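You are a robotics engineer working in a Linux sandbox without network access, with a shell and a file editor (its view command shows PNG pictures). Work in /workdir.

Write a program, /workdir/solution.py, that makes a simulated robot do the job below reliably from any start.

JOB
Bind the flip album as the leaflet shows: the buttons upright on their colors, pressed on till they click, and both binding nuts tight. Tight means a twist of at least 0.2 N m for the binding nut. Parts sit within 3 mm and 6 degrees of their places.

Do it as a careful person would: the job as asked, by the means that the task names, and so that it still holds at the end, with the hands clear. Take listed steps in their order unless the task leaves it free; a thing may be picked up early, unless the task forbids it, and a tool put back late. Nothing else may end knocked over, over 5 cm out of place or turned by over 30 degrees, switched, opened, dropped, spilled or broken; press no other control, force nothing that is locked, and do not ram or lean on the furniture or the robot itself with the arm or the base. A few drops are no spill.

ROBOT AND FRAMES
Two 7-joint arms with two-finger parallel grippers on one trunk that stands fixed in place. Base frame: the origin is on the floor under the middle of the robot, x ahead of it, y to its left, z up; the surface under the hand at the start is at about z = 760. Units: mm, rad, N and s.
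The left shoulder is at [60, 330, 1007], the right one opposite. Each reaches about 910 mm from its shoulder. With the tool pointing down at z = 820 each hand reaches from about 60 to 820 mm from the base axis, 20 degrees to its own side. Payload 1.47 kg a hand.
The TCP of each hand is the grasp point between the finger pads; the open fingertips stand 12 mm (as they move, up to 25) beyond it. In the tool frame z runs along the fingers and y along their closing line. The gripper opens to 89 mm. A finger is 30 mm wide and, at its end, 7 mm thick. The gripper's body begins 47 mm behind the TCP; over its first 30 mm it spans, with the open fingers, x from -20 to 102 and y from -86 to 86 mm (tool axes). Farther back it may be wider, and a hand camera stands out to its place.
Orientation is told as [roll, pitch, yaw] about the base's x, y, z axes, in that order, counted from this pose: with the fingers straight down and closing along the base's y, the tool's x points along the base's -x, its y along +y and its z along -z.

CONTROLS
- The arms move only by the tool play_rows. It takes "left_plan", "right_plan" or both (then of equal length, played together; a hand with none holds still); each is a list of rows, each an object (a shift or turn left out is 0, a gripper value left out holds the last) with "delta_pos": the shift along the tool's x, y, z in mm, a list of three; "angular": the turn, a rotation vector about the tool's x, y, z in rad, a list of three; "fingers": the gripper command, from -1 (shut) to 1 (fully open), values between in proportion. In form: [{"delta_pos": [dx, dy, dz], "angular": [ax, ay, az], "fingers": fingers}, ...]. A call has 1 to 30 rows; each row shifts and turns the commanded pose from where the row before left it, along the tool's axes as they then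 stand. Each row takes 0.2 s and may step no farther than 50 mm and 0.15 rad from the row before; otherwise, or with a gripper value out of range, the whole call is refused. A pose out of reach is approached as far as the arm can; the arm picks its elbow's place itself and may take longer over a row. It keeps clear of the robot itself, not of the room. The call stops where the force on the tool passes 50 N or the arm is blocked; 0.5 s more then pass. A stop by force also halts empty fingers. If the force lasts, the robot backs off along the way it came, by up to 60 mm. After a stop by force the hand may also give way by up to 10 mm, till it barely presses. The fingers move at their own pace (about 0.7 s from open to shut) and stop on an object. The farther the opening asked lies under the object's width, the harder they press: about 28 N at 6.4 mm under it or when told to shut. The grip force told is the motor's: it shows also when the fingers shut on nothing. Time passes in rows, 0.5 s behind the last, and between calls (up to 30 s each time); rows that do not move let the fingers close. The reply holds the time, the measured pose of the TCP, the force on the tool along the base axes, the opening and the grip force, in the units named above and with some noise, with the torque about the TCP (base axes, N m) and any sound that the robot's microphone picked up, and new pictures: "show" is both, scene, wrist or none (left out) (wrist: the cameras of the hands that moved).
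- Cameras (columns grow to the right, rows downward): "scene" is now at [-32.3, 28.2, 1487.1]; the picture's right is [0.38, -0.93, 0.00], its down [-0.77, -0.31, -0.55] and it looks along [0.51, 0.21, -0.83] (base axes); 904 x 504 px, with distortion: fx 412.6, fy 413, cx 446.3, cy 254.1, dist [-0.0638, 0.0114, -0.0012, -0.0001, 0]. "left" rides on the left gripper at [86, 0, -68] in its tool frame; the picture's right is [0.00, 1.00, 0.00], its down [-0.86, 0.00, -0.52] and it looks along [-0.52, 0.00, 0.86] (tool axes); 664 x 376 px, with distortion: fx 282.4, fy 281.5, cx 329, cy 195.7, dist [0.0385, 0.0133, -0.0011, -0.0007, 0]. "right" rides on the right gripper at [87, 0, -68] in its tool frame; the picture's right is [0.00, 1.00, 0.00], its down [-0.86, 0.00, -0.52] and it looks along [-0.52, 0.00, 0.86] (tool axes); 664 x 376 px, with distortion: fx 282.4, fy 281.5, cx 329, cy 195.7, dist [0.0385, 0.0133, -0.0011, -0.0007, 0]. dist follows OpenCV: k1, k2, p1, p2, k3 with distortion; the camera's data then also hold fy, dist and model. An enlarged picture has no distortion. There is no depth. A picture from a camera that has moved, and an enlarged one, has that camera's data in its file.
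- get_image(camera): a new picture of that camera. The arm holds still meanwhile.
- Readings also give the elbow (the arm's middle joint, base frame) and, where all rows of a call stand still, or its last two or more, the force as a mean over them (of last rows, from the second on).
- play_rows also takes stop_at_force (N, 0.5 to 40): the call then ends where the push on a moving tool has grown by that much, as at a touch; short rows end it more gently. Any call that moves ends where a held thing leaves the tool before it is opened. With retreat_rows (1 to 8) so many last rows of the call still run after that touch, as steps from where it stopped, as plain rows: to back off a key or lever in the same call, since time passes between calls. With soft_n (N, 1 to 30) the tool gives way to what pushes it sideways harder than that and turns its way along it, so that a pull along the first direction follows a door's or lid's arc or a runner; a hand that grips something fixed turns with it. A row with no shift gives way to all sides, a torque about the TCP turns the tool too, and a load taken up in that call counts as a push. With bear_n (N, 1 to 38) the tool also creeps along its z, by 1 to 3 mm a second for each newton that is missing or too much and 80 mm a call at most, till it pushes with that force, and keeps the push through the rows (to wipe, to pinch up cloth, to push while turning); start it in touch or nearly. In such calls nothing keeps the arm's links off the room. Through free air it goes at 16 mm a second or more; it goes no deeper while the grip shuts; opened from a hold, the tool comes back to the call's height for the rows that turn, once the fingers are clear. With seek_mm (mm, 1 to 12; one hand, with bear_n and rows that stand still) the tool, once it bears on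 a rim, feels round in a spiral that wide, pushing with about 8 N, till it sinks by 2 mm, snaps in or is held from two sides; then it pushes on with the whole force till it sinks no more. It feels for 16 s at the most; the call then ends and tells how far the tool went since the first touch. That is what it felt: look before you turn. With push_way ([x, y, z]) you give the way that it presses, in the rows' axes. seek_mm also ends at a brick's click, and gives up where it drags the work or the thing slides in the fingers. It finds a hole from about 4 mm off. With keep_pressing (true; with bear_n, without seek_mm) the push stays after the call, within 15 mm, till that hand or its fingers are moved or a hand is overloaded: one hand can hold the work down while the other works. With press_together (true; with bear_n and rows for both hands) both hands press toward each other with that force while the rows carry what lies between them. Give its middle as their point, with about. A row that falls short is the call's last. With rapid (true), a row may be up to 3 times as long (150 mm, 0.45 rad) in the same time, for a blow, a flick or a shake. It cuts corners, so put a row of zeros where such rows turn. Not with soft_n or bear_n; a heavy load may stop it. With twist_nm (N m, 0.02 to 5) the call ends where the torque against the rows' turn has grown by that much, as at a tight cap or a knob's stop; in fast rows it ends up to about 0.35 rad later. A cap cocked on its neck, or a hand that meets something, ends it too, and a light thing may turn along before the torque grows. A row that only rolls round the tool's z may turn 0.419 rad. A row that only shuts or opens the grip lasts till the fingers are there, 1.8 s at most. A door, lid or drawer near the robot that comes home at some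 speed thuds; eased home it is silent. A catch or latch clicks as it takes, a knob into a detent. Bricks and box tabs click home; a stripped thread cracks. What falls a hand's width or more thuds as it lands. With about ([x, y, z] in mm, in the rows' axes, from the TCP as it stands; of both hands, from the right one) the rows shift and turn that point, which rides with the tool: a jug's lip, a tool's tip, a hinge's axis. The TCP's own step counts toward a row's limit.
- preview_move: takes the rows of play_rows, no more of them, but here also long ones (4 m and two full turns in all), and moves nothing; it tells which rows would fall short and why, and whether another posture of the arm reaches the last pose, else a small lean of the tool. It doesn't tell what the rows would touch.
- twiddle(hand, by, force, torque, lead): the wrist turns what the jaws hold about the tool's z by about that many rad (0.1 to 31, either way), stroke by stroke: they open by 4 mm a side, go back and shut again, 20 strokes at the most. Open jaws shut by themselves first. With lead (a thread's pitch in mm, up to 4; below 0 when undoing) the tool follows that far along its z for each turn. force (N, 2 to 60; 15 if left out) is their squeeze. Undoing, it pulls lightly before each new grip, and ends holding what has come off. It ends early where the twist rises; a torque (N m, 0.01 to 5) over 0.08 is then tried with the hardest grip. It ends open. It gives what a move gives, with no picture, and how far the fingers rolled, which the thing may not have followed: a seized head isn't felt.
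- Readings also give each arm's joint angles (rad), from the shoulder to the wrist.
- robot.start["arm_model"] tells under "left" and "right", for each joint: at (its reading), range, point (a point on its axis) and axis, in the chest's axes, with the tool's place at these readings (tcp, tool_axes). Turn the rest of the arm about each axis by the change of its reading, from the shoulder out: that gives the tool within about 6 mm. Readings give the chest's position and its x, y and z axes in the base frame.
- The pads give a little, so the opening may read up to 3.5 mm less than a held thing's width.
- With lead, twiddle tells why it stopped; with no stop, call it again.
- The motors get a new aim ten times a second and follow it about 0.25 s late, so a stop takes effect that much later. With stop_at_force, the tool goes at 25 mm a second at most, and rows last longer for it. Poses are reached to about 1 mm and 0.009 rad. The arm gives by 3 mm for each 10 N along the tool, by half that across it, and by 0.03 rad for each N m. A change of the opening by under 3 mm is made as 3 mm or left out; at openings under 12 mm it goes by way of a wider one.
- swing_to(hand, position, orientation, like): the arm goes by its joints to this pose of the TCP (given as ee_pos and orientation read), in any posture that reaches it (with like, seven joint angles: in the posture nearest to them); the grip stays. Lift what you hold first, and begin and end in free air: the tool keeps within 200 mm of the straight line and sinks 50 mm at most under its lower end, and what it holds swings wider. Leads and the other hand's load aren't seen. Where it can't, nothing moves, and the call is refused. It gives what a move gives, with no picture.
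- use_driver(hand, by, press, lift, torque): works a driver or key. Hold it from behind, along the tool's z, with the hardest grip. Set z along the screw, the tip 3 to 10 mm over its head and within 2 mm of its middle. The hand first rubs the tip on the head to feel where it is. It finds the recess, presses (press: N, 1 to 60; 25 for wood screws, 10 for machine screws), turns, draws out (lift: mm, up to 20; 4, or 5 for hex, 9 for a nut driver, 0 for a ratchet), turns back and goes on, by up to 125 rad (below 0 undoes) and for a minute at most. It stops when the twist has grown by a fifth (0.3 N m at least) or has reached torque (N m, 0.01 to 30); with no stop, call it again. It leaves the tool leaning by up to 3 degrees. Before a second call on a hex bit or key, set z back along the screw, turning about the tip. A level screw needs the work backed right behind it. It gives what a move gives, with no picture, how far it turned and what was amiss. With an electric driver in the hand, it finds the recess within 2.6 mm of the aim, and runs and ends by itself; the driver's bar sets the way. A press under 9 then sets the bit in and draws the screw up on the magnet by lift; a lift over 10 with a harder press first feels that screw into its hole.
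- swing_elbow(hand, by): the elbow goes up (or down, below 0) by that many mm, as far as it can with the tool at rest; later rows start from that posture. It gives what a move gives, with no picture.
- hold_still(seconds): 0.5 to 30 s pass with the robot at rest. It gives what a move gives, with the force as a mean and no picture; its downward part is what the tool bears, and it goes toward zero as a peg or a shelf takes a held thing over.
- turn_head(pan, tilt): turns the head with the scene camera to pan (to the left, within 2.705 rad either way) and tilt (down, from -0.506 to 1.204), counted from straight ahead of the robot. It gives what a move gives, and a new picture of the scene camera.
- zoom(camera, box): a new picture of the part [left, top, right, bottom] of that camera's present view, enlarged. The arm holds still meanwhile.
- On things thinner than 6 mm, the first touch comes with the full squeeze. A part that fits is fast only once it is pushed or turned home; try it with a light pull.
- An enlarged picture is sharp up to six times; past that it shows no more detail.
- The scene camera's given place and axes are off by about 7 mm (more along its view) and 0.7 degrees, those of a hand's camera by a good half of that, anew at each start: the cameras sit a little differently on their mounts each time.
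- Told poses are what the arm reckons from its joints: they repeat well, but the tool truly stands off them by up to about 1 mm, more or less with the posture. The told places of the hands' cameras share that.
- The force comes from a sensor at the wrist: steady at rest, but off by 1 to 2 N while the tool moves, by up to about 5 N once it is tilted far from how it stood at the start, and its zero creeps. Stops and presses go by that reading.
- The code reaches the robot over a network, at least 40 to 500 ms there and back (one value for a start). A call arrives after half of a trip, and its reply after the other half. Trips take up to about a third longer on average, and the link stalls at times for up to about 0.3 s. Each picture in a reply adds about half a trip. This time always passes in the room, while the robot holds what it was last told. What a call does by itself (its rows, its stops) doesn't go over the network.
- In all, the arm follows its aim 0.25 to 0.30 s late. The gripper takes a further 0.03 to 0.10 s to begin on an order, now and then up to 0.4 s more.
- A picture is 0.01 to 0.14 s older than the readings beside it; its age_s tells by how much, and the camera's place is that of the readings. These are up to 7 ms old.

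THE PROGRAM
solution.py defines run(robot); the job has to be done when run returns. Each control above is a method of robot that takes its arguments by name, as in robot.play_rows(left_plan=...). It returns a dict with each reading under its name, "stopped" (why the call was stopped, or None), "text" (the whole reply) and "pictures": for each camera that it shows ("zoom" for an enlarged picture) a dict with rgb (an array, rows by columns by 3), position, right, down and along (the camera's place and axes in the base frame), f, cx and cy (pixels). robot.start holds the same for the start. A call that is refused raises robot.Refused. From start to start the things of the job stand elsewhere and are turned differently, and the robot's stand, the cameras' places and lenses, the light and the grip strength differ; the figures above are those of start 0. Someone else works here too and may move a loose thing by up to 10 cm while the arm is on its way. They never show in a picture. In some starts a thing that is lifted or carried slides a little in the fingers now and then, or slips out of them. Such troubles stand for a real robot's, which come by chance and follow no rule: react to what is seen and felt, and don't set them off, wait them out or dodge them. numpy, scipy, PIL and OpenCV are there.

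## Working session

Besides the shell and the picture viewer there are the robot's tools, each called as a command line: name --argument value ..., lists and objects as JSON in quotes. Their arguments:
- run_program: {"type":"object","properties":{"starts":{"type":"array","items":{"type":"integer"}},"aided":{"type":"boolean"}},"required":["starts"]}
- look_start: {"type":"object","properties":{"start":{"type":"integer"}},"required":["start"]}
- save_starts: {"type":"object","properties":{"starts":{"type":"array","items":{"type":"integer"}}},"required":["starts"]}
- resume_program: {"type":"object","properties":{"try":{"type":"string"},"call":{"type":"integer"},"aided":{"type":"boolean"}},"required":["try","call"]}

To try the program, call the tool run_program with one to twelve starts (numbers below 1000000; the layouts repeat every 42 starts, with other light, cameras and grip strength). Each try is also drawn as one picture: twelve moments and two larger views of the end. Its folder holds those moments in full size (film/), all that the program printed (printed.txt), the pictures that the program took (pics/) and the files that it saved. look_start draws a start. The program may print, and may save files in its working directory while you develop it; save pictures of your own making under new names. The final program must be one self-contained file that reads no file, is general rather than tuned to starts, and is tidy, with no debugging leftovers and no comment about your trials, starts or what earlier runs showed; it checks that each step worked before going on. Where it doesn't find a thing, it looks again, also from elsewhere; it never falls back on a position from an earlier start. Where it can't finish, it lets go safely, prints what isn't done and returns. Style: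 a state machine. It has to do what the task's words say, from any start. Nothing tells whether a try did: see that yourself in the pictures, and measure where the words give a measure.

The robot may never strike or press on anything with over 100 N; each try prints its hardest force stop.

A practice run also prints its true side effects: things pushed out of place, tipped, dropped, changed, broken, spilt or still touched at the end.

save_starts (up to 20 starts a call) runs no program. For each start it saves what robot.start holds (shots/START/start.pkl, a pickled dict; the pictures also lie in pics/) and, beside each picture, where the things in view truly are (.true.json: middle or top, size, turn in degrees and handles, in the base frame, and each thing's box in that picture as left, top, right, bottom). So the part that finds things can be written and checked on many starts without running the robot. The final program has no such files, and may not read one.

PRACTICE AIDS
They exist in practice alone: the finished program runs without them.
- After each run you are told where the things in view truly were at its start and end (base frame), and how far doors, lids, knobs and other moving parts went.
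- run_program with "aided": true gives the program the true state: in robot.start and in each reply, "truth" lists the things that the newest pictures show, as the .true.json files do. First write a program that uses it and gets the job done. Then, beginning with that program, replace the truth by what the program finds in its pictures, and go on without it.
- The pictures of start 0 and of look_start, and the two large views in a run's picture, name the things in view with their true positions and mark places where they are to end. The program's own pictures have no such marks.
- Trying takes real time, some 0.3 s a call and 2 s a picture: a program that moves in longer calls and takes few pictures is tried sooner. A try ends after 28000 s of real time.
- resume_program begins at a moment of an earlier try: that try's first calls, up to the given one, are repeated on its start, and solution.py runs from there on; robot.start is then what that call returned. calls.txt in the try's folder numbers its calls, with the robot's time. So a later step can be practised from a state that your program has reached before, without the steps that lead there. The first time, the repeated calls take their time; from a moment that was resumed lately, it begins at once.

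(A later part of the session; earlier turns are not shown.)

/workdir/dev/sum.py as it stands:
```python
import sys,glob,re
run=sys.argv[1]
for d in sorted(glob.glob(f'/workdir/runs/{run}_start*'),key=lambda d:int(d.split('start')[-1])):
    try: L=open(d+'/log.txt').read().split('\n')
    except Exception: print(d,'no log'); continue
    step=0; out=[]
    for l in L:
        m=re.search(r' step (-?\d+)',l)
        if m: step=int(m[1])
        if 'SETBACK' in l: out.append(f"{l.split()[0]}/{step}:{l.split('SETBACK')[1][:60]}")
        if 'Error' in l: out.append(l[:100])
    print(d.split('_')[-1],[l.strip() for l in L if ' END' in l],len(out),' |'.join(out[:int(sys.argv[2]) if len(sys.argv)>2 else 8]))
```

run_program --starts '[155,168,169,170,171,172,173,174,175,176,177,178]' --aided true

```text
start 155: the program ran to its end; ended at 1409 s after 569 calls; force stops 0; side effects: none; picture: runs/062_start155/film.png
truly, at the start (base frame, mm): spacer strip middle [487.0, -240.0, 778.0], turned -90.0 degrees; green album page middle [523.0, 245.0, 779.0], turned -90.0 degrees; spacer strip middle [531.0, -240.0, 778.0], turned -90.0 degrees; cream album page middle [627.0, 400.0, 779.0], turned -90.0 degrees; spacer strip middle [575.0, -240.0, 778.0], turned -90.0 degrees; purple album page middle [523.0, -85.0, 779.0], turned -90.0 degrees; spacer strip middle [619.0, -240.0, 778.0], turned -90.0 degrees; orange album page middle [523.0, 400.0, 779.0], turned -90.0 degrees; spacer strip middle [663.0, -240.0, 778.0], turned -90.0 degrees; album front cover middle [627.0, 245.0, 778.0], turned -90.0 degrees; washer middle [495.0, 110.0, 776.0], turned -90.0 degrees; washer middle [495.0, 50.0, 776.0], turned -90.0 degrees; pumpkin button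 middle [702.0, 177.0, 765.0], turned -39.0 degrees; ghost button middle [697.0, 225.0, 768.0], turned 149.0 degrees; cat button middle [591.0, -6.0, 771.0], turned 135.0 degrees; bat button middle [642.0, -144.0, 771.0], turned 7.0 degrees
truly, at the end (base frame, mm): spacer strip middle [595.0, 80.0, 816.0], turned -90.0 degrees; green album page middle [575.0, 80.0, 791.0], turned -91.0 degrees; spacer strip middle [595.0, 80.0, 800.0], turned -91.0 degrees; cream album page middle [575.0, 80.0, 799.0], turned -91.0 degrees; spacer strip middle [595.0, 80.0, 784.0], turned -91.0 degrees; purple album page middle [575.0, 80.0, 807.0], turned -91.0 degrees; spacer strip middle [595.0, 80.0, 792.0], turned -91.0 degrees; orange album page middle [575.0, 80.0, 815.0], turned -90.0 degrees; spacer strip middle [595.0, 80.0, 808.0], turned -91.0 degrees; album front cover middle [575.0, 80.0, 822.0], turned -90.0 degrees; washer middle [595.0, 120.0, 823.0], turned -94.0 degrees; washer middle [595.0, 39.0, 823.0], turned -98.0 degrees; pumpkin button middle [562.0, 122.0, 827.0], turned -91.0 degrees; ghost button middle [562.0, 94.0, 827.0], turned -90.0 degrees; cat button middle [562.0, 66.0, 827.0], turned -90.0 degrees; bat button middle [562.0, 38.0, 827.0], turned -90.0 degrees
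The album is bound.

start 168: the program ran to its end; ended at 1196 s after 516 calls; force stops 0; side effects: none; picture: runs/062_start168/film.png
truly, at the start (base frame, mm): spacer strip middle [387.0, -140.0, 778.0], turned -90.0 degrees; green album page middle [423.0, 345.0, 779.0], turned -90.0 degrees; spacer strip middle [431.0, -140.0, 778.0], turned -90.0 degrees; cream album page middle [527.0, 500.0, 779.0], turned -90.0 degrees; spacer strip middle [475.0, -140.0, 778.0], turned -90.0 degrees; purple album page middle [423.0, 15.0, 779.0], turned -90.0 degrees; spacer strip middle [519.0, -140.0, 778.0], turned -90.0 degrees; orange album page middle [423.0, 500.0, 779.0], turned -90.0 degrees; spacer strip middle [563.0, -140.0, 778.0], turned -90.0 degrees; album front cover middle [527.0, 345.0, 778.0], turned -90.0 degrees; washer middle [395.0, 210.0, 776.0], turned -90.0 degrees; washer middle [395.0, 150.0, 776.0], turned -90.0 degrees; pumpkin button middle [354.0, 18.0, 769.0], turned -111.0 degrees; ghost button middle [606.0, 75.0, 765.0], turned 5.0 degrees; cat button middle [552.0, -6.0, 771.0], turned 70.0 degrees; bat button middle [584.0, 306.0, 771.0], turned 86.0 degrees
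truly, at the end (base frame, mm): spacer strip middle [496.0, 180.0, 816.0], turned -91.0 degrees; green album page middle [476.0, 180.0, 791.0], turned -91.0 degrees; spacer strip middle [496.0, 180.0, 800.0], turned -91.0 degrees; cream album page middle [476.0, 180.0, 799.0], turned -91.0 degrees; spacer strip middle [496.0, 180.0, 784.0], turned -91.0 degrees; purple album page middle [476.0, 181.0, 807.0], turned -91.0 degrees; spacer strip middle [496.0, 180.0, 792.0], turned -91.0 degrees; orange album page middle [476.0, 180.0, 815.0], turned -91.0 degrees; spacer strip middle [496.0, 180.0, 808.0], turned -91.0 degrees; album front cover middle [476.0, 180.0, 822.0], turned -91.0 degrees; washer middle [496.0, 220.0, 823.0], turned -40.0 degrees; washer middle [495.0, 140.0, 823.0], turned 9.0 degrees; pumpkin button middle [463.0, 222.0, 827.0], turned -91.0 degrees; ghost button middle [463.0, 194.0, 826.0], turned -91.0 degrees; cat button middle [463.0, 166.0, 826.0], turned -91.0 degrees; bat button middle [463.0, 138.0, 826.0], turned -91.0 degrees
The album is bound.

start 169: the program ran to its end; ended at 1217 s after 550 calls; force stops 0; side effects: none; picture: runs/062_start169/film.png
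truly, at the start (base frame, mm): spacer strip middle [387.0, -140.0, 778.0], turned -90.0 degrees; green album page middle [423.0, 345.0, 779.0], turned -90.0 degrees; spacer strip middle [431.0, -140.0, 778.0], turned -90.0 degrees; cream album page middle [527.0, 500.0, 779.0], turned -90.0 degrees; spacer strip middle [475.0, -140.0, 778.0], turned -90.0 degrees; purple album page middle [423.0, 15.0, 779.0], turned -90.0 degrees; spacer strip middle [519.0, -140.0, 778.0], turned -90.0 degrees; orange album page middle [423.0, 500.0, 779.0], turned -90.0 degrees; spacer strip middle [563.0, -140.0, 778.0], turned -90.0 degrees; album front cover middle [527.0, 345.0, 778.0], turned -90.0 degrees; washer middle [395.0, 210.0, 776.0], turned -90.0 degrees; washer middle [395.0, 150.0, 776.0], turned -90.0 degrees; pumpkin button middle [508.0, 73.0, 771.0], turned 131.0 degrees; ghost button middle [582.0, -20.0, 771.0], turned 95.0 degrees; cat button middle [601.0, 102.0, 768.0], turned 57.0 degrees; bat button middle [593.0, 43.0, 770.0], turned -15.0 degrees
truly, at the end (base frame, mm): spacer strip middle [495.0, 180.0, 816.0], turned -90.0 degrees; green album page middle [475.0, 180.0, 791.0], turned -91.0 degrees; spacer strip middle [495.0, 180.0, 800.0], turned -90.0 degrees; cream album page middle [475.0, 180.0, 799.0], turned -90.0 degrees; spacer strip middle [495.0, 180.0, 784.0], turned -90.0 degrees; purple album page middle [475.0, 180.0, 807.0], turned -90.0 degrees; spacer strip middle [495.0, 179.0, 792.0], turned -91.0 degrees; orange album page middle [475.0, 180.0, 815.0], turned -90.0 degrees; spacer strip middle [495.0, 180.0, 808.0], turned -90.0 degrees; album front cover middle [475.0, 180.0, 822.0], turned -90.0 degrees; washer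 middle [495.0, 220.0, 823.0], turned 52.0 degrees; washer middle [495.0, 140.0, 823.0], turned 3.0 degrees; pumpkin button middle [462.0, 222.0, 827.0], turned -91.0 degrees; ghost button middle [462.0, 194.0, 827.0], turned -90.0 degrees; cat button middle [462.0, 166.0, 827.0], turned -90.0 degrees; bat button middle [462.0, 138.0, 827.0], turned -90.0 degrees
The album is bound.

start 170: the program ran to its end; ended at 1337 s after 613 calls; force stops 0; side effects: none; picture: runs/062_start170/film.png
truly, at the start (base frame, mm): spacer strip middle [387.0, -240.0, 778.0], turned -90.0 degrees; green album page middle [423.0, 245.0, 779.0], turned -90.0 degrees; spacer strip middle [431.0, -240.0, 778.0], turned -90.0 degrees; cream album page middle [527.0, 400.0, 779.0], turned -90.0 degrees; spacer strip middle [475.0, -240.0, 778.0], turned -90.0 degrees; purple album page middle [423.0, -85.0, 779.0], turned -90.0 degrees; spacer strip middle [519.0, -240.0, 778.0], turned -90.0 degrees; orange album page middle [423.0, 400.0, 779.0], turned -90.0 degrees; spacer strip middle [563.0, -240.0, 778.0], turned -90.0 degrees; album front cover middle [527.0, 245.0, 778.0], turned -90.0 degrees; washer middle [395.0, 110.0, 776.0], turned -90.0 degrees; washer middle [395.0, 50.0, 776.0], turned -90.0 degrees; pumpkin button middle [609.0, -39.0, 765.0], turned -71.0 degrees; ghost button middle [355.0, 55.0, 769.0], turned 27.0 degrees; cat button middle [517.0, -64.0, 771.0], turned 171.0 degrees; bat button middle [595.0, 204.0, 769.0], turned 8.0 degrees
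truly, at the end (base frame, mm): spacer strip middle [495.0, 79.0, 816.0], turned -90.0 degrees; green album page middle [475.0, 79.0, 791.0], turned -91.0 degrees; spacer strip middle [495.0, 79.0, 800.0], turned -91.0 degrees; cream album page middle [475.0, 79.0, 799.0], turned -91.0 degrees; spacer strip middle [495.0, 79.0, 784.0], turned -90.0 degrees; purple album page middle [476.0, 79.0, 807.0], turned -90.0 degrees; spacer strip middle [495.0, 79.0, 792.0], turned -91.0 degrees; orange album page middle [475.0, 79.0, 815.0], turned -90.0 degrees; spacer strip middle [496.0, 79.0, 808.0], turned -90.0 degrees; album front cover middle [476.0, 79.0, 822.0], turned -91.0 degrees; washer middle [496.0, 119.0, 823.0], turned 7.0 degrees; washer middle [495.0, 39.0, 823.0], turned 64.0 degrees; pumpkin button middle [463.0, 121.0, 827.0], turned -90.0 degrees; ghost button middle [463.0, 93.0, 827.0], turned -91.0 degrees; cat button middle [463.0, 65.0, 827.0], turned -90.0 degrees; bat button middle [462.0, 37.0, 827.0], turned -92.0 degrees
The album is bound.

start 171: the program ran to its end; ended at 1170 s after 536 calls; force stops 0; side effects: none; picture: runs/062_start171/film.png
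truly, at the start (base frame, mm): spacer strip middle [337.0, -90.0, 778.0], turned -90.0 degrees; green album page middle [373.0, 395.0, 779.0], turned -90.0 degrees; spacer strip middle [381.0, -90.0, 778.0], turned -90.0 degrees; cream album page middle [477.0, 550.0, 779.0], turned -90.0 degrees; spacer strip middle [425.0, -90.0, 778.0], turned -90.0 degrees; purple album page middle [373.0, 65.0, 779.0], turned -90.0 degrees; spacer strip middle [469.0, -90.0, 778.0], turned -90.0 degrees; orange album page middle [373.0, 550.0, 779.0], turned -90.0 degrees; spacer strip middle [513.0, -90.0, 778.0], turned -90.0 degrees; album front cover middle [477.0, 395.0, 778.0], turned -90.0 degrees; washer middle [345.0, 260.0, 776.0], turned -90.0 degrees; washer middle [345.0, 200.0, 776.0], turned -90.0 degrees; pumpkin button middle [467.0, 93.0, 771.0], turned -131.0 degrees; ghost button middle [543.0, 88.0, 770.0], turned 115.0 degrees; cat button middle [547.0, 250.0, 768.0], turned -12.0 degrees; bat button middle [505.0, 271.0, 771.0], turned 57.0 degrees
truly, at the end (base frame, mm): green album page middle [425.0, 230.0, 791.0], turned -91.0 degrees; cream album page middle [425.0, 230.0, 799.0], turned -91.0 degrees; purple album page middle [425.0, 230.0, 807.0], turned -91.0 degrees; spacer strip middle [445.0, 230.0, 792.0], turned -91.0 degrees; orange album page middle [425.0, 230.0, 815.0], turned -91.0 degrees; spacer strip middle [445.0, 229.0, 808.0], turned -91.0 degrees; album front cover middle [425.0, 230.0, 822.0], turned -91.0 degrees; pumpkin button middle [413.0, 272.0, 827.0], turned -90.0 degrees; ghost button middle [412.0, 244.0, 827.0], turned -90.0 degrees; cat button middle [412.0, 216.0, 827.0], turned -89.0 degrees; bat button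 middle [412.0, 188.0, 827.0], turned -91.0 degrees; binding nut middle [445.0, 190.0, 834.0], turned 158.0 degrees; binding nut middle [445.0, 270.0, 834.0], turned 141.0 degrees; brown ink pad lid middle [631.0, -485.0, 776.0], turned to -0.0 degrees (shut 0.0, open 125.0); brown ink pad middle [635.0, -485.0, 767.0], turned -90.0 degrees; album back cover middle [425.0, 230.0, 806.0], turned -91.0 degrees
truly, parts that move: brown ink pad lid turns from 0 (shut) to 125 (open) degrees: -0 at the start, -0 to -0 on the way, -0 at the end
The album is bound.

start 172: the program ran to its end; ended at 1183 s after 541 calls; force stops 0; side effects: none; picture: runs/062_start172/film.png
truly, at the start (base frame, mm): spacer strip middle [387.0, -90.0, 778.0], turned -90.0 degrees; green album page middle [423.0, 395.0, 779.0], turned -90.0 degrees; spacer strip middle [431.0, -90.0, 778.0], turned -90.0 degrees; cream album page middle [527.0, 550.0, 779.0], turned -90.0 degrees; spacer strip middle [475.0, -90.0, 778.0], turned -90.0 degrees; purple album page middle [423.0, 65.0, 779.0], turned -90.0 degrees; spacer strip middle [519.0, -90.0, 778.0], turned -90.0 degrees; orange album page middle [423.0, 550.0, 779.0], turned -90.0 degrees; spacer strip middle [563.0, -90.0, 778.0], turned -90.0 degrees; album front cover middle [527.0, 395.0, 778.0], turned -90.0 degrees; washer middle [395.0, 260.0, 776.0], turned -90.0 degrees; washer middle [395.0, 200.0, 776.0], turned -90.0 degrees; pumpkin button middle [388.0, 300.0, 771.0], turned -39.0 degrees; ghost button middle [604.0, 252.0, 765.0], turned 1.0 degrees; cat button middle [549.0, 252.0, 771.0], turned -47.0 degrees; bat button middle [589.0, 37.0, 771.0], turned 146.0 degrees
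truly, at the end (base frame, mm): spacer strip middle [496.0, 230.0, 816.0], turned -91.0 degrees; green album page middle [475.0, 230.0, 791.0], turned -91.0 degrees; spacer strip middle [496.0, 230.0, 800.0], turned -91.0 degrees; cream album page middle [476.0, 230.0, 799.0], turned -91.0 degrees; spacer strip middle [496.0, 230.0, 784.0], turned -91.0 degrees; purple album page middle [476.0, 230.0, 807.0], turned -91.0 degrees; spacer strip middle [496.0, 230.0, 792.0], turned -91.0 degrees; orange album page middle [476.0, 230.0, 815.0], turned -91.0 degrees; spacer strip middle [496.0, 230.0, 808.0], turned -91.0 degrees; album front cover middle [476.0, 230.0, 822.0], turned -91.0 degrees; washer middle [496.0, 270.0, 823.0], turned 50.0 degrees; washer middle [495.0, 190.0, 823.0], turned -99.0 degrees; pumpkin button middle [463.0, 272.0, 827.0], turned -91.0 degrees; ghost button middle [463.0, 244.0, 826.0], turned -91.0 degrees; cat button middle [463.0, 216.0, 826.0], turned -90.0 degrees; bat button middle [462.0, 188.0, 826.0], turned -91.0 degrees
The album is bound.

start 173: the program ran to its end; ended at 1346 s after 608 calls; force stops 0; side effects: none; picture: runs/062_start173/film.png
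truly, at the start (base frame, mm): spacer strip middle [537.0, -240.0, 778.0], turned -90.0 degrees; green album page middle [573.0, 245.0, 779.0], turned -90.0 degrees; spacer strip middle [581.0, -240.0, 778.0], turned -90.0 degrees; cream album page middle [677.0, 400.0, 779.0], turned -90.0 degrees; spacer strip middle [625.0, -240.0, 778.0], turned -90.0 degrees; purple album page middle [573.0, -85.0, 779.0], turned -90.0 degrees; spacer strip middle [669.0, -240.0, 778.0], turned -90.0 degrees; orange album page middle [573.0, 400.0, 779.0], turned -90.0 degrees; spacer strip middle [713.0, -240.0, 778.0], turned -90.0 degrees; album front cover middle [677.0, 245.0, 778.0], turned -90.0 degrees; washer middle [545.0, 110.0, 776.0], turned -90.0 degrees; washer middle [545.0, 50.0, 776.0], turned -90.0 degrees; pumpkin button middle [503.0, -193.0, 768.0], turned -24.0 degrees; ghost button middle [725.0, 3.0, 771.0], turned 40.0 degrees; cat button middle [632.0, -36.0, 771.0], turned -51.0 degrees; bat button middle [755.0, -300.0, 765.0], turned -137.0 degrees
truly, at the end (base frame, mm): spacer strip middle [645.0, 80.0, 816.0], turned 90.0 degrees; green album page middle [625.0, 79.0, 791.0], turned -90.0 degrees; spacer strip middle [645.0, 79.0, 800.0], turned 90.0 degrees; cream album page middle [625.0, 79.0, 799.0], turned -90.0 degrees; spacer strip middle [645.0, 80.0, 784.0], turned 90.0 degrees; purple album page middle [625.0, 80.0, 807.0], turned -91.0 degrees; spacer strip middle [645.0, 80.0, 792.0], turned 90.0 degrees; orange album page middle [625.0, 80.0, 815.0], turned -90.0 degrees; spacer strip middle [645.0, 80.0, 808.0], turned 89.0 degrees; album front cover middle [625.0, 80.0, 822.0], turned -90.0 degrees; washer middle [645.0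, 119.0, 823.0], turned 51.0 degrees; washer middle [645.0, 40.0, 823.0], turned 52.0 degrees; pumpkin button middle [613.0, 122.0, 827.0], turned -90.0 degrees; ghost button middle [613.0, 94.0, 827.0], turned -90.0 degrees; cat button middle [612.0, 66.0, 827.0], turned -90.0 degrees; bat button middle [612.0, 38.0, 827.0], turned -90.0 degrees
The album is bound.

start 174: the program ran to its end; ended at 1046 s after 363 calls; force stops 0; side effects: none; picture: runs/062_start174/film.png
truly, at the start (base frame, mm): spacer strip middle [437.0, -140.0, 778.0], turned -90.0 degrees; green album page middle [473.0, 345.0, 779.0], turned -90.0 degrees; spacer strip middle [481.0, -140.0, 778.0], turned -90.0 degrees; cream album page middle [577.0, 500.0, 779.0], turned -90.0 degrees; spacer strip middle [525.0, -140.0, 778.0], turned -90.0 degrees; purple album page middle [473.0, 15.0, 779.0], turned -90.0 degrees; spacer strip middle [569.0, -140.0, 778.0], turned -90.0 degrees; orange album page middle [473.0, 500.0, 779.0], turned -90.0 degrees; spacer strip middle [613.0, -140.0, 778.0], turned -90.0 degrees; album front cover middle [577.0, 345.0, 778.0], turned -90.0 degrees; washer middle [445.0, 210.0, 776.0], turned -90.0 degrees; washer middle [445.0, 150.0, 776.0], turned -90.0 degrees; pumpkin button middle [570.0, -3.0, 771.0], turned -147.0 degrees; ghost button middle [523.0, -229.0, 769.0], turned 67.0 degrees; cat button middle [419.0, -52.0, 771.0], turned -81.0 degrees; bat button middle [531.0, 100.0, 771.0], turned 104.0 degrees
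truly, at the end (base frame, mm): spacer strip middle [437.0, -140.0, 778.0], turned -90.0 degrees; green album page middle [524.0, 179.0, 791.0], turned -90.0 degrees; spacer strip middle [544.0, 179.0, 800.0], turned -90.0 degrees; cream album page middle [524.0, 179.0, 799.0], turned -90.0 degrees; spacer strip middle [544.0, 179.0, 784.0], turned -90.0 degrees; purple album page middle [453.0, 187.0, 779.0], turned -87.0 degrees; spacer strip middle [544.0, 179.0, 792.0], turned -90.0 degrees; orange album page middle [473.0, 500.0, 779.0], turned -90.0 degrees; spacer strip middle [613.0, -140.0, 778.0], turned -90.0 degrees; album front cover middle [577.0, 345.0, 778.0], turned -90.0 degrees; washer middle [444.0, 210.0, 776.0], turned -90.0 degrees; washer middle [444.0, 150.0, 776.0], turned -95.0 degrees; pumpkin button middle [570.0, -3.0, 771.0], turned -147.0 degrees; ghost button middle [523.0, -230.0, 769.0], turned 67.0 degrees; cat button middle [419.0, -52.0, 771.0], turned -81.0 degrees; bat button middle [531.0, 100.0, 771.0], turned 104.0 degrees
Not done: purple page, spacer, orange page, spacer, front cover, pumpkin button, ghost button, cat button, bat button, washer, washer, nut, nut

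start 175: the program ran to its end; ended at 1621 s after 674 calls; force stops 0; side effects: none; picture: runs/062_start175/film.png
truly, at the start (base frame, mm): spacer strip middle [487.0, -340.0, 778.0], turned -90.0 degrees; green album page middle [523.0, 145.0, 779.0], turned -90.0 degrees; spacer strip middle [531.0, -340.0, 778.0], turned -90.0 degrees; cream album page middle [627.0, 300.0, 779.0], turned -90.0 degrees; spacer strip middle [575.0, -340.0, 778.0], turned -90.0 degrees; purple album page middle [523.0, -185.0, 779.0], turned -90.0 degrees; spacer strip middle [619.0, -340.0, 778.0], turned -90.0 degrees; orange album page middle [523.0, 300.0, 779.0], turned -90.0 degrees; spacer strip middle [663.0, -340.0, 778.0], turned -90.0 degrees; album front cover middle [627.0, 145.0, 778.0], turned -90.0 degrees; washer middle [495.0, 10.0, 776.0], turned -90.0 degrees; washer middle [495.0, -50.0, 776.0], turned -90.0 degrees; pumpkin button middle [694.0, -181.0, 770.0], turned 145.0 degrees; ghost button middle [457.0, -162.0, 770.0], turned 45.0 degrees; cat button middle [585.0, -212.0, 771.0], turned 28.0 degrees; bat button middle [694.0, -109.0, 770.0], turned -102.0 degrees
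truly, at the end (base frame, mm): spacer strip middle [595.0, -21.0, 816.0], turned -90.0 degrees; green album page middle [576.0, -21.0, 791.0], turned -90.0 degrees; spacer strip middle [596.0, -21.0, 800.0], turned -90.0 degrees; cream album page middle [576.0, -21.0, 799.0], turned -90.0 degrees; spacer strip middle [596.0, -21.0, 784.0], turned -90.0 degrees; purple album page middle [576.0, -20.0, 807.0], turned -90.0 degrees; spacer strip middle [596.0, -21.0, 792.0], turned -90.0 degrees; orange album page middle [575.0, -21.0, 815.0], turned -90.0 degrees; spacer strip middle [595.0, -21.0, 808.0], turned -90.0 degrees; album front cover middle [575.0, -21.0, 822.0], turned -90.0 degrees; washer middle [595.0, 19.0, 823.0], turned -37.0 degrees; washer middle [595.0, -61.0, 823.0], turned 16.0 degrees; pumpkin button middle [562.0, 21.0, 827.0], turned -90.0 degrees; ghost button middle [562.0, -7.0, 827.0], turned -90.0 degrees; cat button middle [562.0, -35.0, 826.0], turned -90.0 degrees; bat button middle [562.0, -63.0, 826.0], turned -90.0 degrees
The album is bound.

start 176: the program ran to its end; ended at 1139 s after 525 calls; force stops 0; side effects: none; picture: runs/062_start176/film.png
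truly, at the start (base frame, mm): spacer strip middle [387.0, -90.0, 778.0], turned -90.0 degrees; green album page middle [423.0, 395.0, 779.0], turned -90.0 degrees; spacer strip middle [431.0, -90.0, 778.0], turned -90.0 degrees; cream album page middle [527.0, 550.0, 779.0], turned -90.0 degrees; spacer strip middle [475.0, -90.0, 778.0], turned -90.0 degrees; purple album page middle [423.0, 65.0, 779.0], turned -90.0 degrees; spacer strip middle [519.0, -90.0, 778.0], turned -90.0 degrees; orange album page middle [423.0, 550.0, 779.0], turned -90.0 degrees; spacer strip middle [563.0, -90.0, 778.0], turned -90.0 degrees; album front cover middle [527.0, 395.0, 778.0], turned -90.0 degrees; washer middle [395.0, 260.0, 776.0], turned -90.0 degrees; washer middle [395.0, 200.0, 776.0], turned -90.0 degrees; pumpkin button middle [516.0, 59.0, 771.0], turned 174.0 degrees; ghost button middle [571.0, 34.0, 771.0], turned 103.0 degrees; cat button middle [548.0, 176.0, 771.0], turned 65.0 degrees; bat button middle [432.0, 212.0, 771.0], turned 94.0 degrees
truly, at the end (base frame, mm): spacer strip middle [495.0, 229.0, 816.0], turned -90.0 degrees; green album page middle [475.0, 229.0, 791.0], turned -90.0 degrees; spacer strip middle [496.0, 229.0, 800.0], turned -91.0 degrees; cream album page middle [476.0, 229.0, 799.0], turned -91.0 degrees; spacer strip middle [496.0, 229.0, 784.0], turned -91.0 degrees; purple album page middle [475.0, 229.0, 807.0], turned -90.0 degrees; spacer strip middle [496.0, 229.0, 792.0], turned -91.0 degrees; orange album page middle [475.0, 229.0, 815.0], turned -90.0 degrees; spacer strip middle [495.0, 229.0, 808.0], turned -91.0 degrees; album front cover middle [475.0, 229.0, 822.0], turned -90.0 degrees; washer middle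 [496.0, 269.0, 823.0], turned -88.0 degrees; washer middle [495.0, 189.0, 823.0], turned 24.0 degrees; pumpkin button middle [462.0, 271.0, 827.0], turned -89.0 degrees; ghost button middle [462.0, 243.0, 827.0], turned -90.0 degrees; cat button middle [462.0, 215.0, 827.0], turned -90.0 degrees; bat button middle [462.0, 187.0, 827.0], turned -90.0 degrees
The album is bound.

start 177: the program ran to its end; ended at 1532 s after 613 calls; force stops 0; side effects: none; picture: runs/062_start177/film.png
truly, at the start (base frame, mm): spacer strip middle [337.0, -140.0, 778.0], turned -90.0 degrees; green album page middle [373.0, 345.0, 779.0], turned -90.0 degrees; spacer strip middle [381.0, -140.0, 778.0], turned -90.0 degrees; cream album page middle [477.0, 500.0, 779.0], turned -90.0 degrees; spacer strip middle [425.0, -140.0, 778.0], turned -90.0 degrees; purple album page middle [373.0, 15.0, 779.0], turned -90.0 degrees; spacer strip middle [469.0, -140.0, 778.0], turned -90.0 degrees; orange album page middle [373.0, 500.0, 779.0], turned -90.0 degrees; spacer strip middle [513.0, -140.0, 778.0], turned -90.0 degrees; album front cover middle [477.0, 345.0, 778.0], turned -90.0 degrees; washer middle [345.0, 210.0, 776.0], turned -90.0 degrees; washer middle [345.0, 150.0, 776.0], turned -90.0 degrees; pumpkin button middle [558.0, 35.0, 765.0], turned 62.0 degrees; ghost button middle [552.0, 223.0, 765.0], turned -33.0 degrees; cat button middle [488.0, 121.0, 771.0], turned 103.0 degrees; bat button middle [535.0, -38.0, 771.0], turned -3.0 degrees
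truly, at the end (base frame, mm): spacer strip middle [445.0, 179.0, 816.0], turned -91.0 degrees; green album page middle [425.0, 180.0, 791.0], turned -90.0 degrees; spacer strip middle [446.0, 180.0, 800.0], turned -90.0 degrees; cream album page middle [426.0, 180.0, 799.0], turned -90.0 degrees; spacer strip middle [446.0, 180.0, 784.0], turned -90.0 degrees; purple album page middle [425.0, 180.0, 807.0], turned -90.0 degrees; spacer strip middle [446.0, 180.0, 792.0], turned -90.0 degrees; orange album page middle [425.0, 180.0, 815.0], turned -90.0 degrees; spacer strip middle [445.0, 180.0, 808.0], turned -90.0 degrees; album front cover middle [426.0, 180.0, 822.0], turned -90.0 degrees; washer middle [446.0, 220.0, 823.0], turned -22.0 degrees; washer middle [445.0, 140.0, 823.0], turned -40.0 degrees; pumpkin button middle [413.0, 223.0, 827.0], turned -91.0 degrees; ghost button middle [413.0, 195.0, 827.0], turned -90.0 degrees; cat button middle [412.0, 167.0, 827.0], turned -90.0 degrees; bat button middle [412.0, 139.0, 827.0], turned -90.0 degrees
The album is bound.

start 178: the program ran to its end; ended at 1223 s after 535 calls; force stops 0; side effects: none; picture: runs/062_start178/film.png
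truly, at the start (base frame, mm): spacer strip middle [437.0, -290.0, 778.0], turned -90.0 degrees; green album page middle [473.0, 195.0, 779.0], turned -90.0 degrees; spacer strip middle [481.0, -290.0, 778.0], turned -90.0 degrees; cream album page middle [577.0, 350.0, 779.0], turned -90.0 degrees; spacer strip middle [525.0, -290.0, 778.0], turned -90.0 degrees; purple album page middle [473.0, -135.0, 779.0], turned -90.0 degrees; spacer strip middle [569.0, -290.0, 778.0], turned -90.0 degrees; orange album page middle [473.0, 350.0, 779.0], turned -90.0 degrees; spacer strip middle [613.0, -290.0, 778.0], turned -90.0 degrees; album front cover middle [577.0, 195.0, 778.0], turned -90.0 degrees; washer middle [445.0, 60.0, 776.0], turned -90.0 degrees; washer middle [445.0, 0.0, 776.0], turned -90.0 degrees; pumpkin button middle [544.0, -73.0, 771.0], turned -5.0 degrees; ghost button middle [621.0, -187.0, 771.0], turned -73.0 degrees; cat button middle [639.0, -75.0, 771.0], turned 109.0 degrees; bat button middle [635.0, 302.0, 771.0], turned -83.0 degrees
truly, at the end (base frame, mm): spacer strip middle [545.0, 30.0, 816.0], turned -90.0 degrees; green album page middle [525.0, 30.0, 791.0], turned -90.0 degrees; spacer strip middle [545.0, 30.0, 800.0], turned -90.0 degrees; cream album page middle [525.0, 30.0, 799.0], turned -90.0 degrees; spacer strip middle [545.0, 30.0, 784.0], turned -90.0 degrees; purple album page middle [526.0, 30.0, 807.0], turned -90.0 degrees; spacer strip middle [545.0, 30.0, 792.0], turned -90.0 degrees; orange album page middle [526.0, 30.0, 815.0], turned -90.0 degrees; spacer strip middle [546.0, 30.0, 808.0], turned -90.0 degrees; album front cover middle [526.0, 30.0, 822.0], turned -90.0 degrees; washer middle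 [546.0, 70.0, 823.0], turned 51.0 degrees; washer middle [545.0, -10.0, 823.0], turned -54.0 degrees; pumpkin button middle [513.0, 72.0, 827.0], turned -90.0 degrees; ghost button middle [513.0, 44.0, 827.0], turned -90.0 degrees; cat button middle [513.0, 16.0, 827.0], turned -89.0 degrees; bat button middle [513.0, -12.0, 827.0], turned -91.0 degrees
The album is bound.
```

```bash
cd /workdir; python dev/sum.py 062 30; ls runs/062_start174 | head -20
```

```text
start155 ['1408.6 END 18'] 0 
start168 ['1195.9 END 18'] 0 
start169 ['1216.6 END 18'] 0 
start170 ['1336.6 END 18'] 4 37.6/0: the left camera does not show its fingers clearly |661.5/13: the bat button is not where it was seen |847.9/16: the nut is not where it was seen |901.9/16: the nut is nowhere to be seen
start171 ['1170.1 END 18'] 0 
start172 ['1183.2 END 18'] 0 
start173 ['1345.5 END 18'] 5 51.5/0: the right camera does not show its fingers clearly |57.4/0: the right camera does not show its fingers clearly |63.5/0: the right camera does not show its fingers clearly |69.5/0: the right camera does not show its fingers clearly |84.9/0: the right camera does not show its fingers clearly
start174 ['1046.3 END 5'] 9 247.4/5: the purple page slipped out of the fingers |330.4/5: there is no way to pick up the purple page |428.8/5: the purple page is nowhere to be seen |527.0/5: the purple page is nowhere to be seen |623.1/5: the purple page is nowhere to be seen |716.0/5: the purple page is nowhere to be seen |844.7/5: the purple page is nowhere to be seen |943.8/5: the purple page is nowhere to be seen |1041.5/5: the purple page is nowhere to be seen
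start175 ['1620.7 END 18'] 11 69.7/0: the right camera does not show its fingers clearly |78.0/0: the right camera does not show its fingers clearly |86.3/0: the right camera does not show its fingers clearly |94.4/0: the right camera does not show its fingers clearly |111.3/0: the right camera does not show its fingers clearly |239.9/2: the spacer does not show clearly in the fingers |271.7/2: the spacer did not go on |275.0/2: the spacer does not show clearly in the fingers |308.2/2: the spacer did not go on |1365.7/17: the fingers met something over the nut |1393.4/17: the fingers met something over the nut
start176 ['1139.2 END 18'] 1 240.7/5: the purple page slipped out of the fingers
start177 ['1532.0 END 18'] 3 303.8/5: the purple page slipped out of the fingers |874.5/13: the bat button slipped out of the fingers |1297.3/17: the nut slipped out of the fingers
start178 ['1223.1 END 18'] 2 989.2/17: the fingers met something over the nut |1010.3/17: the fingers met something over the nut
calls.txt
film
film.png
log.txt
noway330.pkl
pics
printed.txt
solution.py
views.pkl
```

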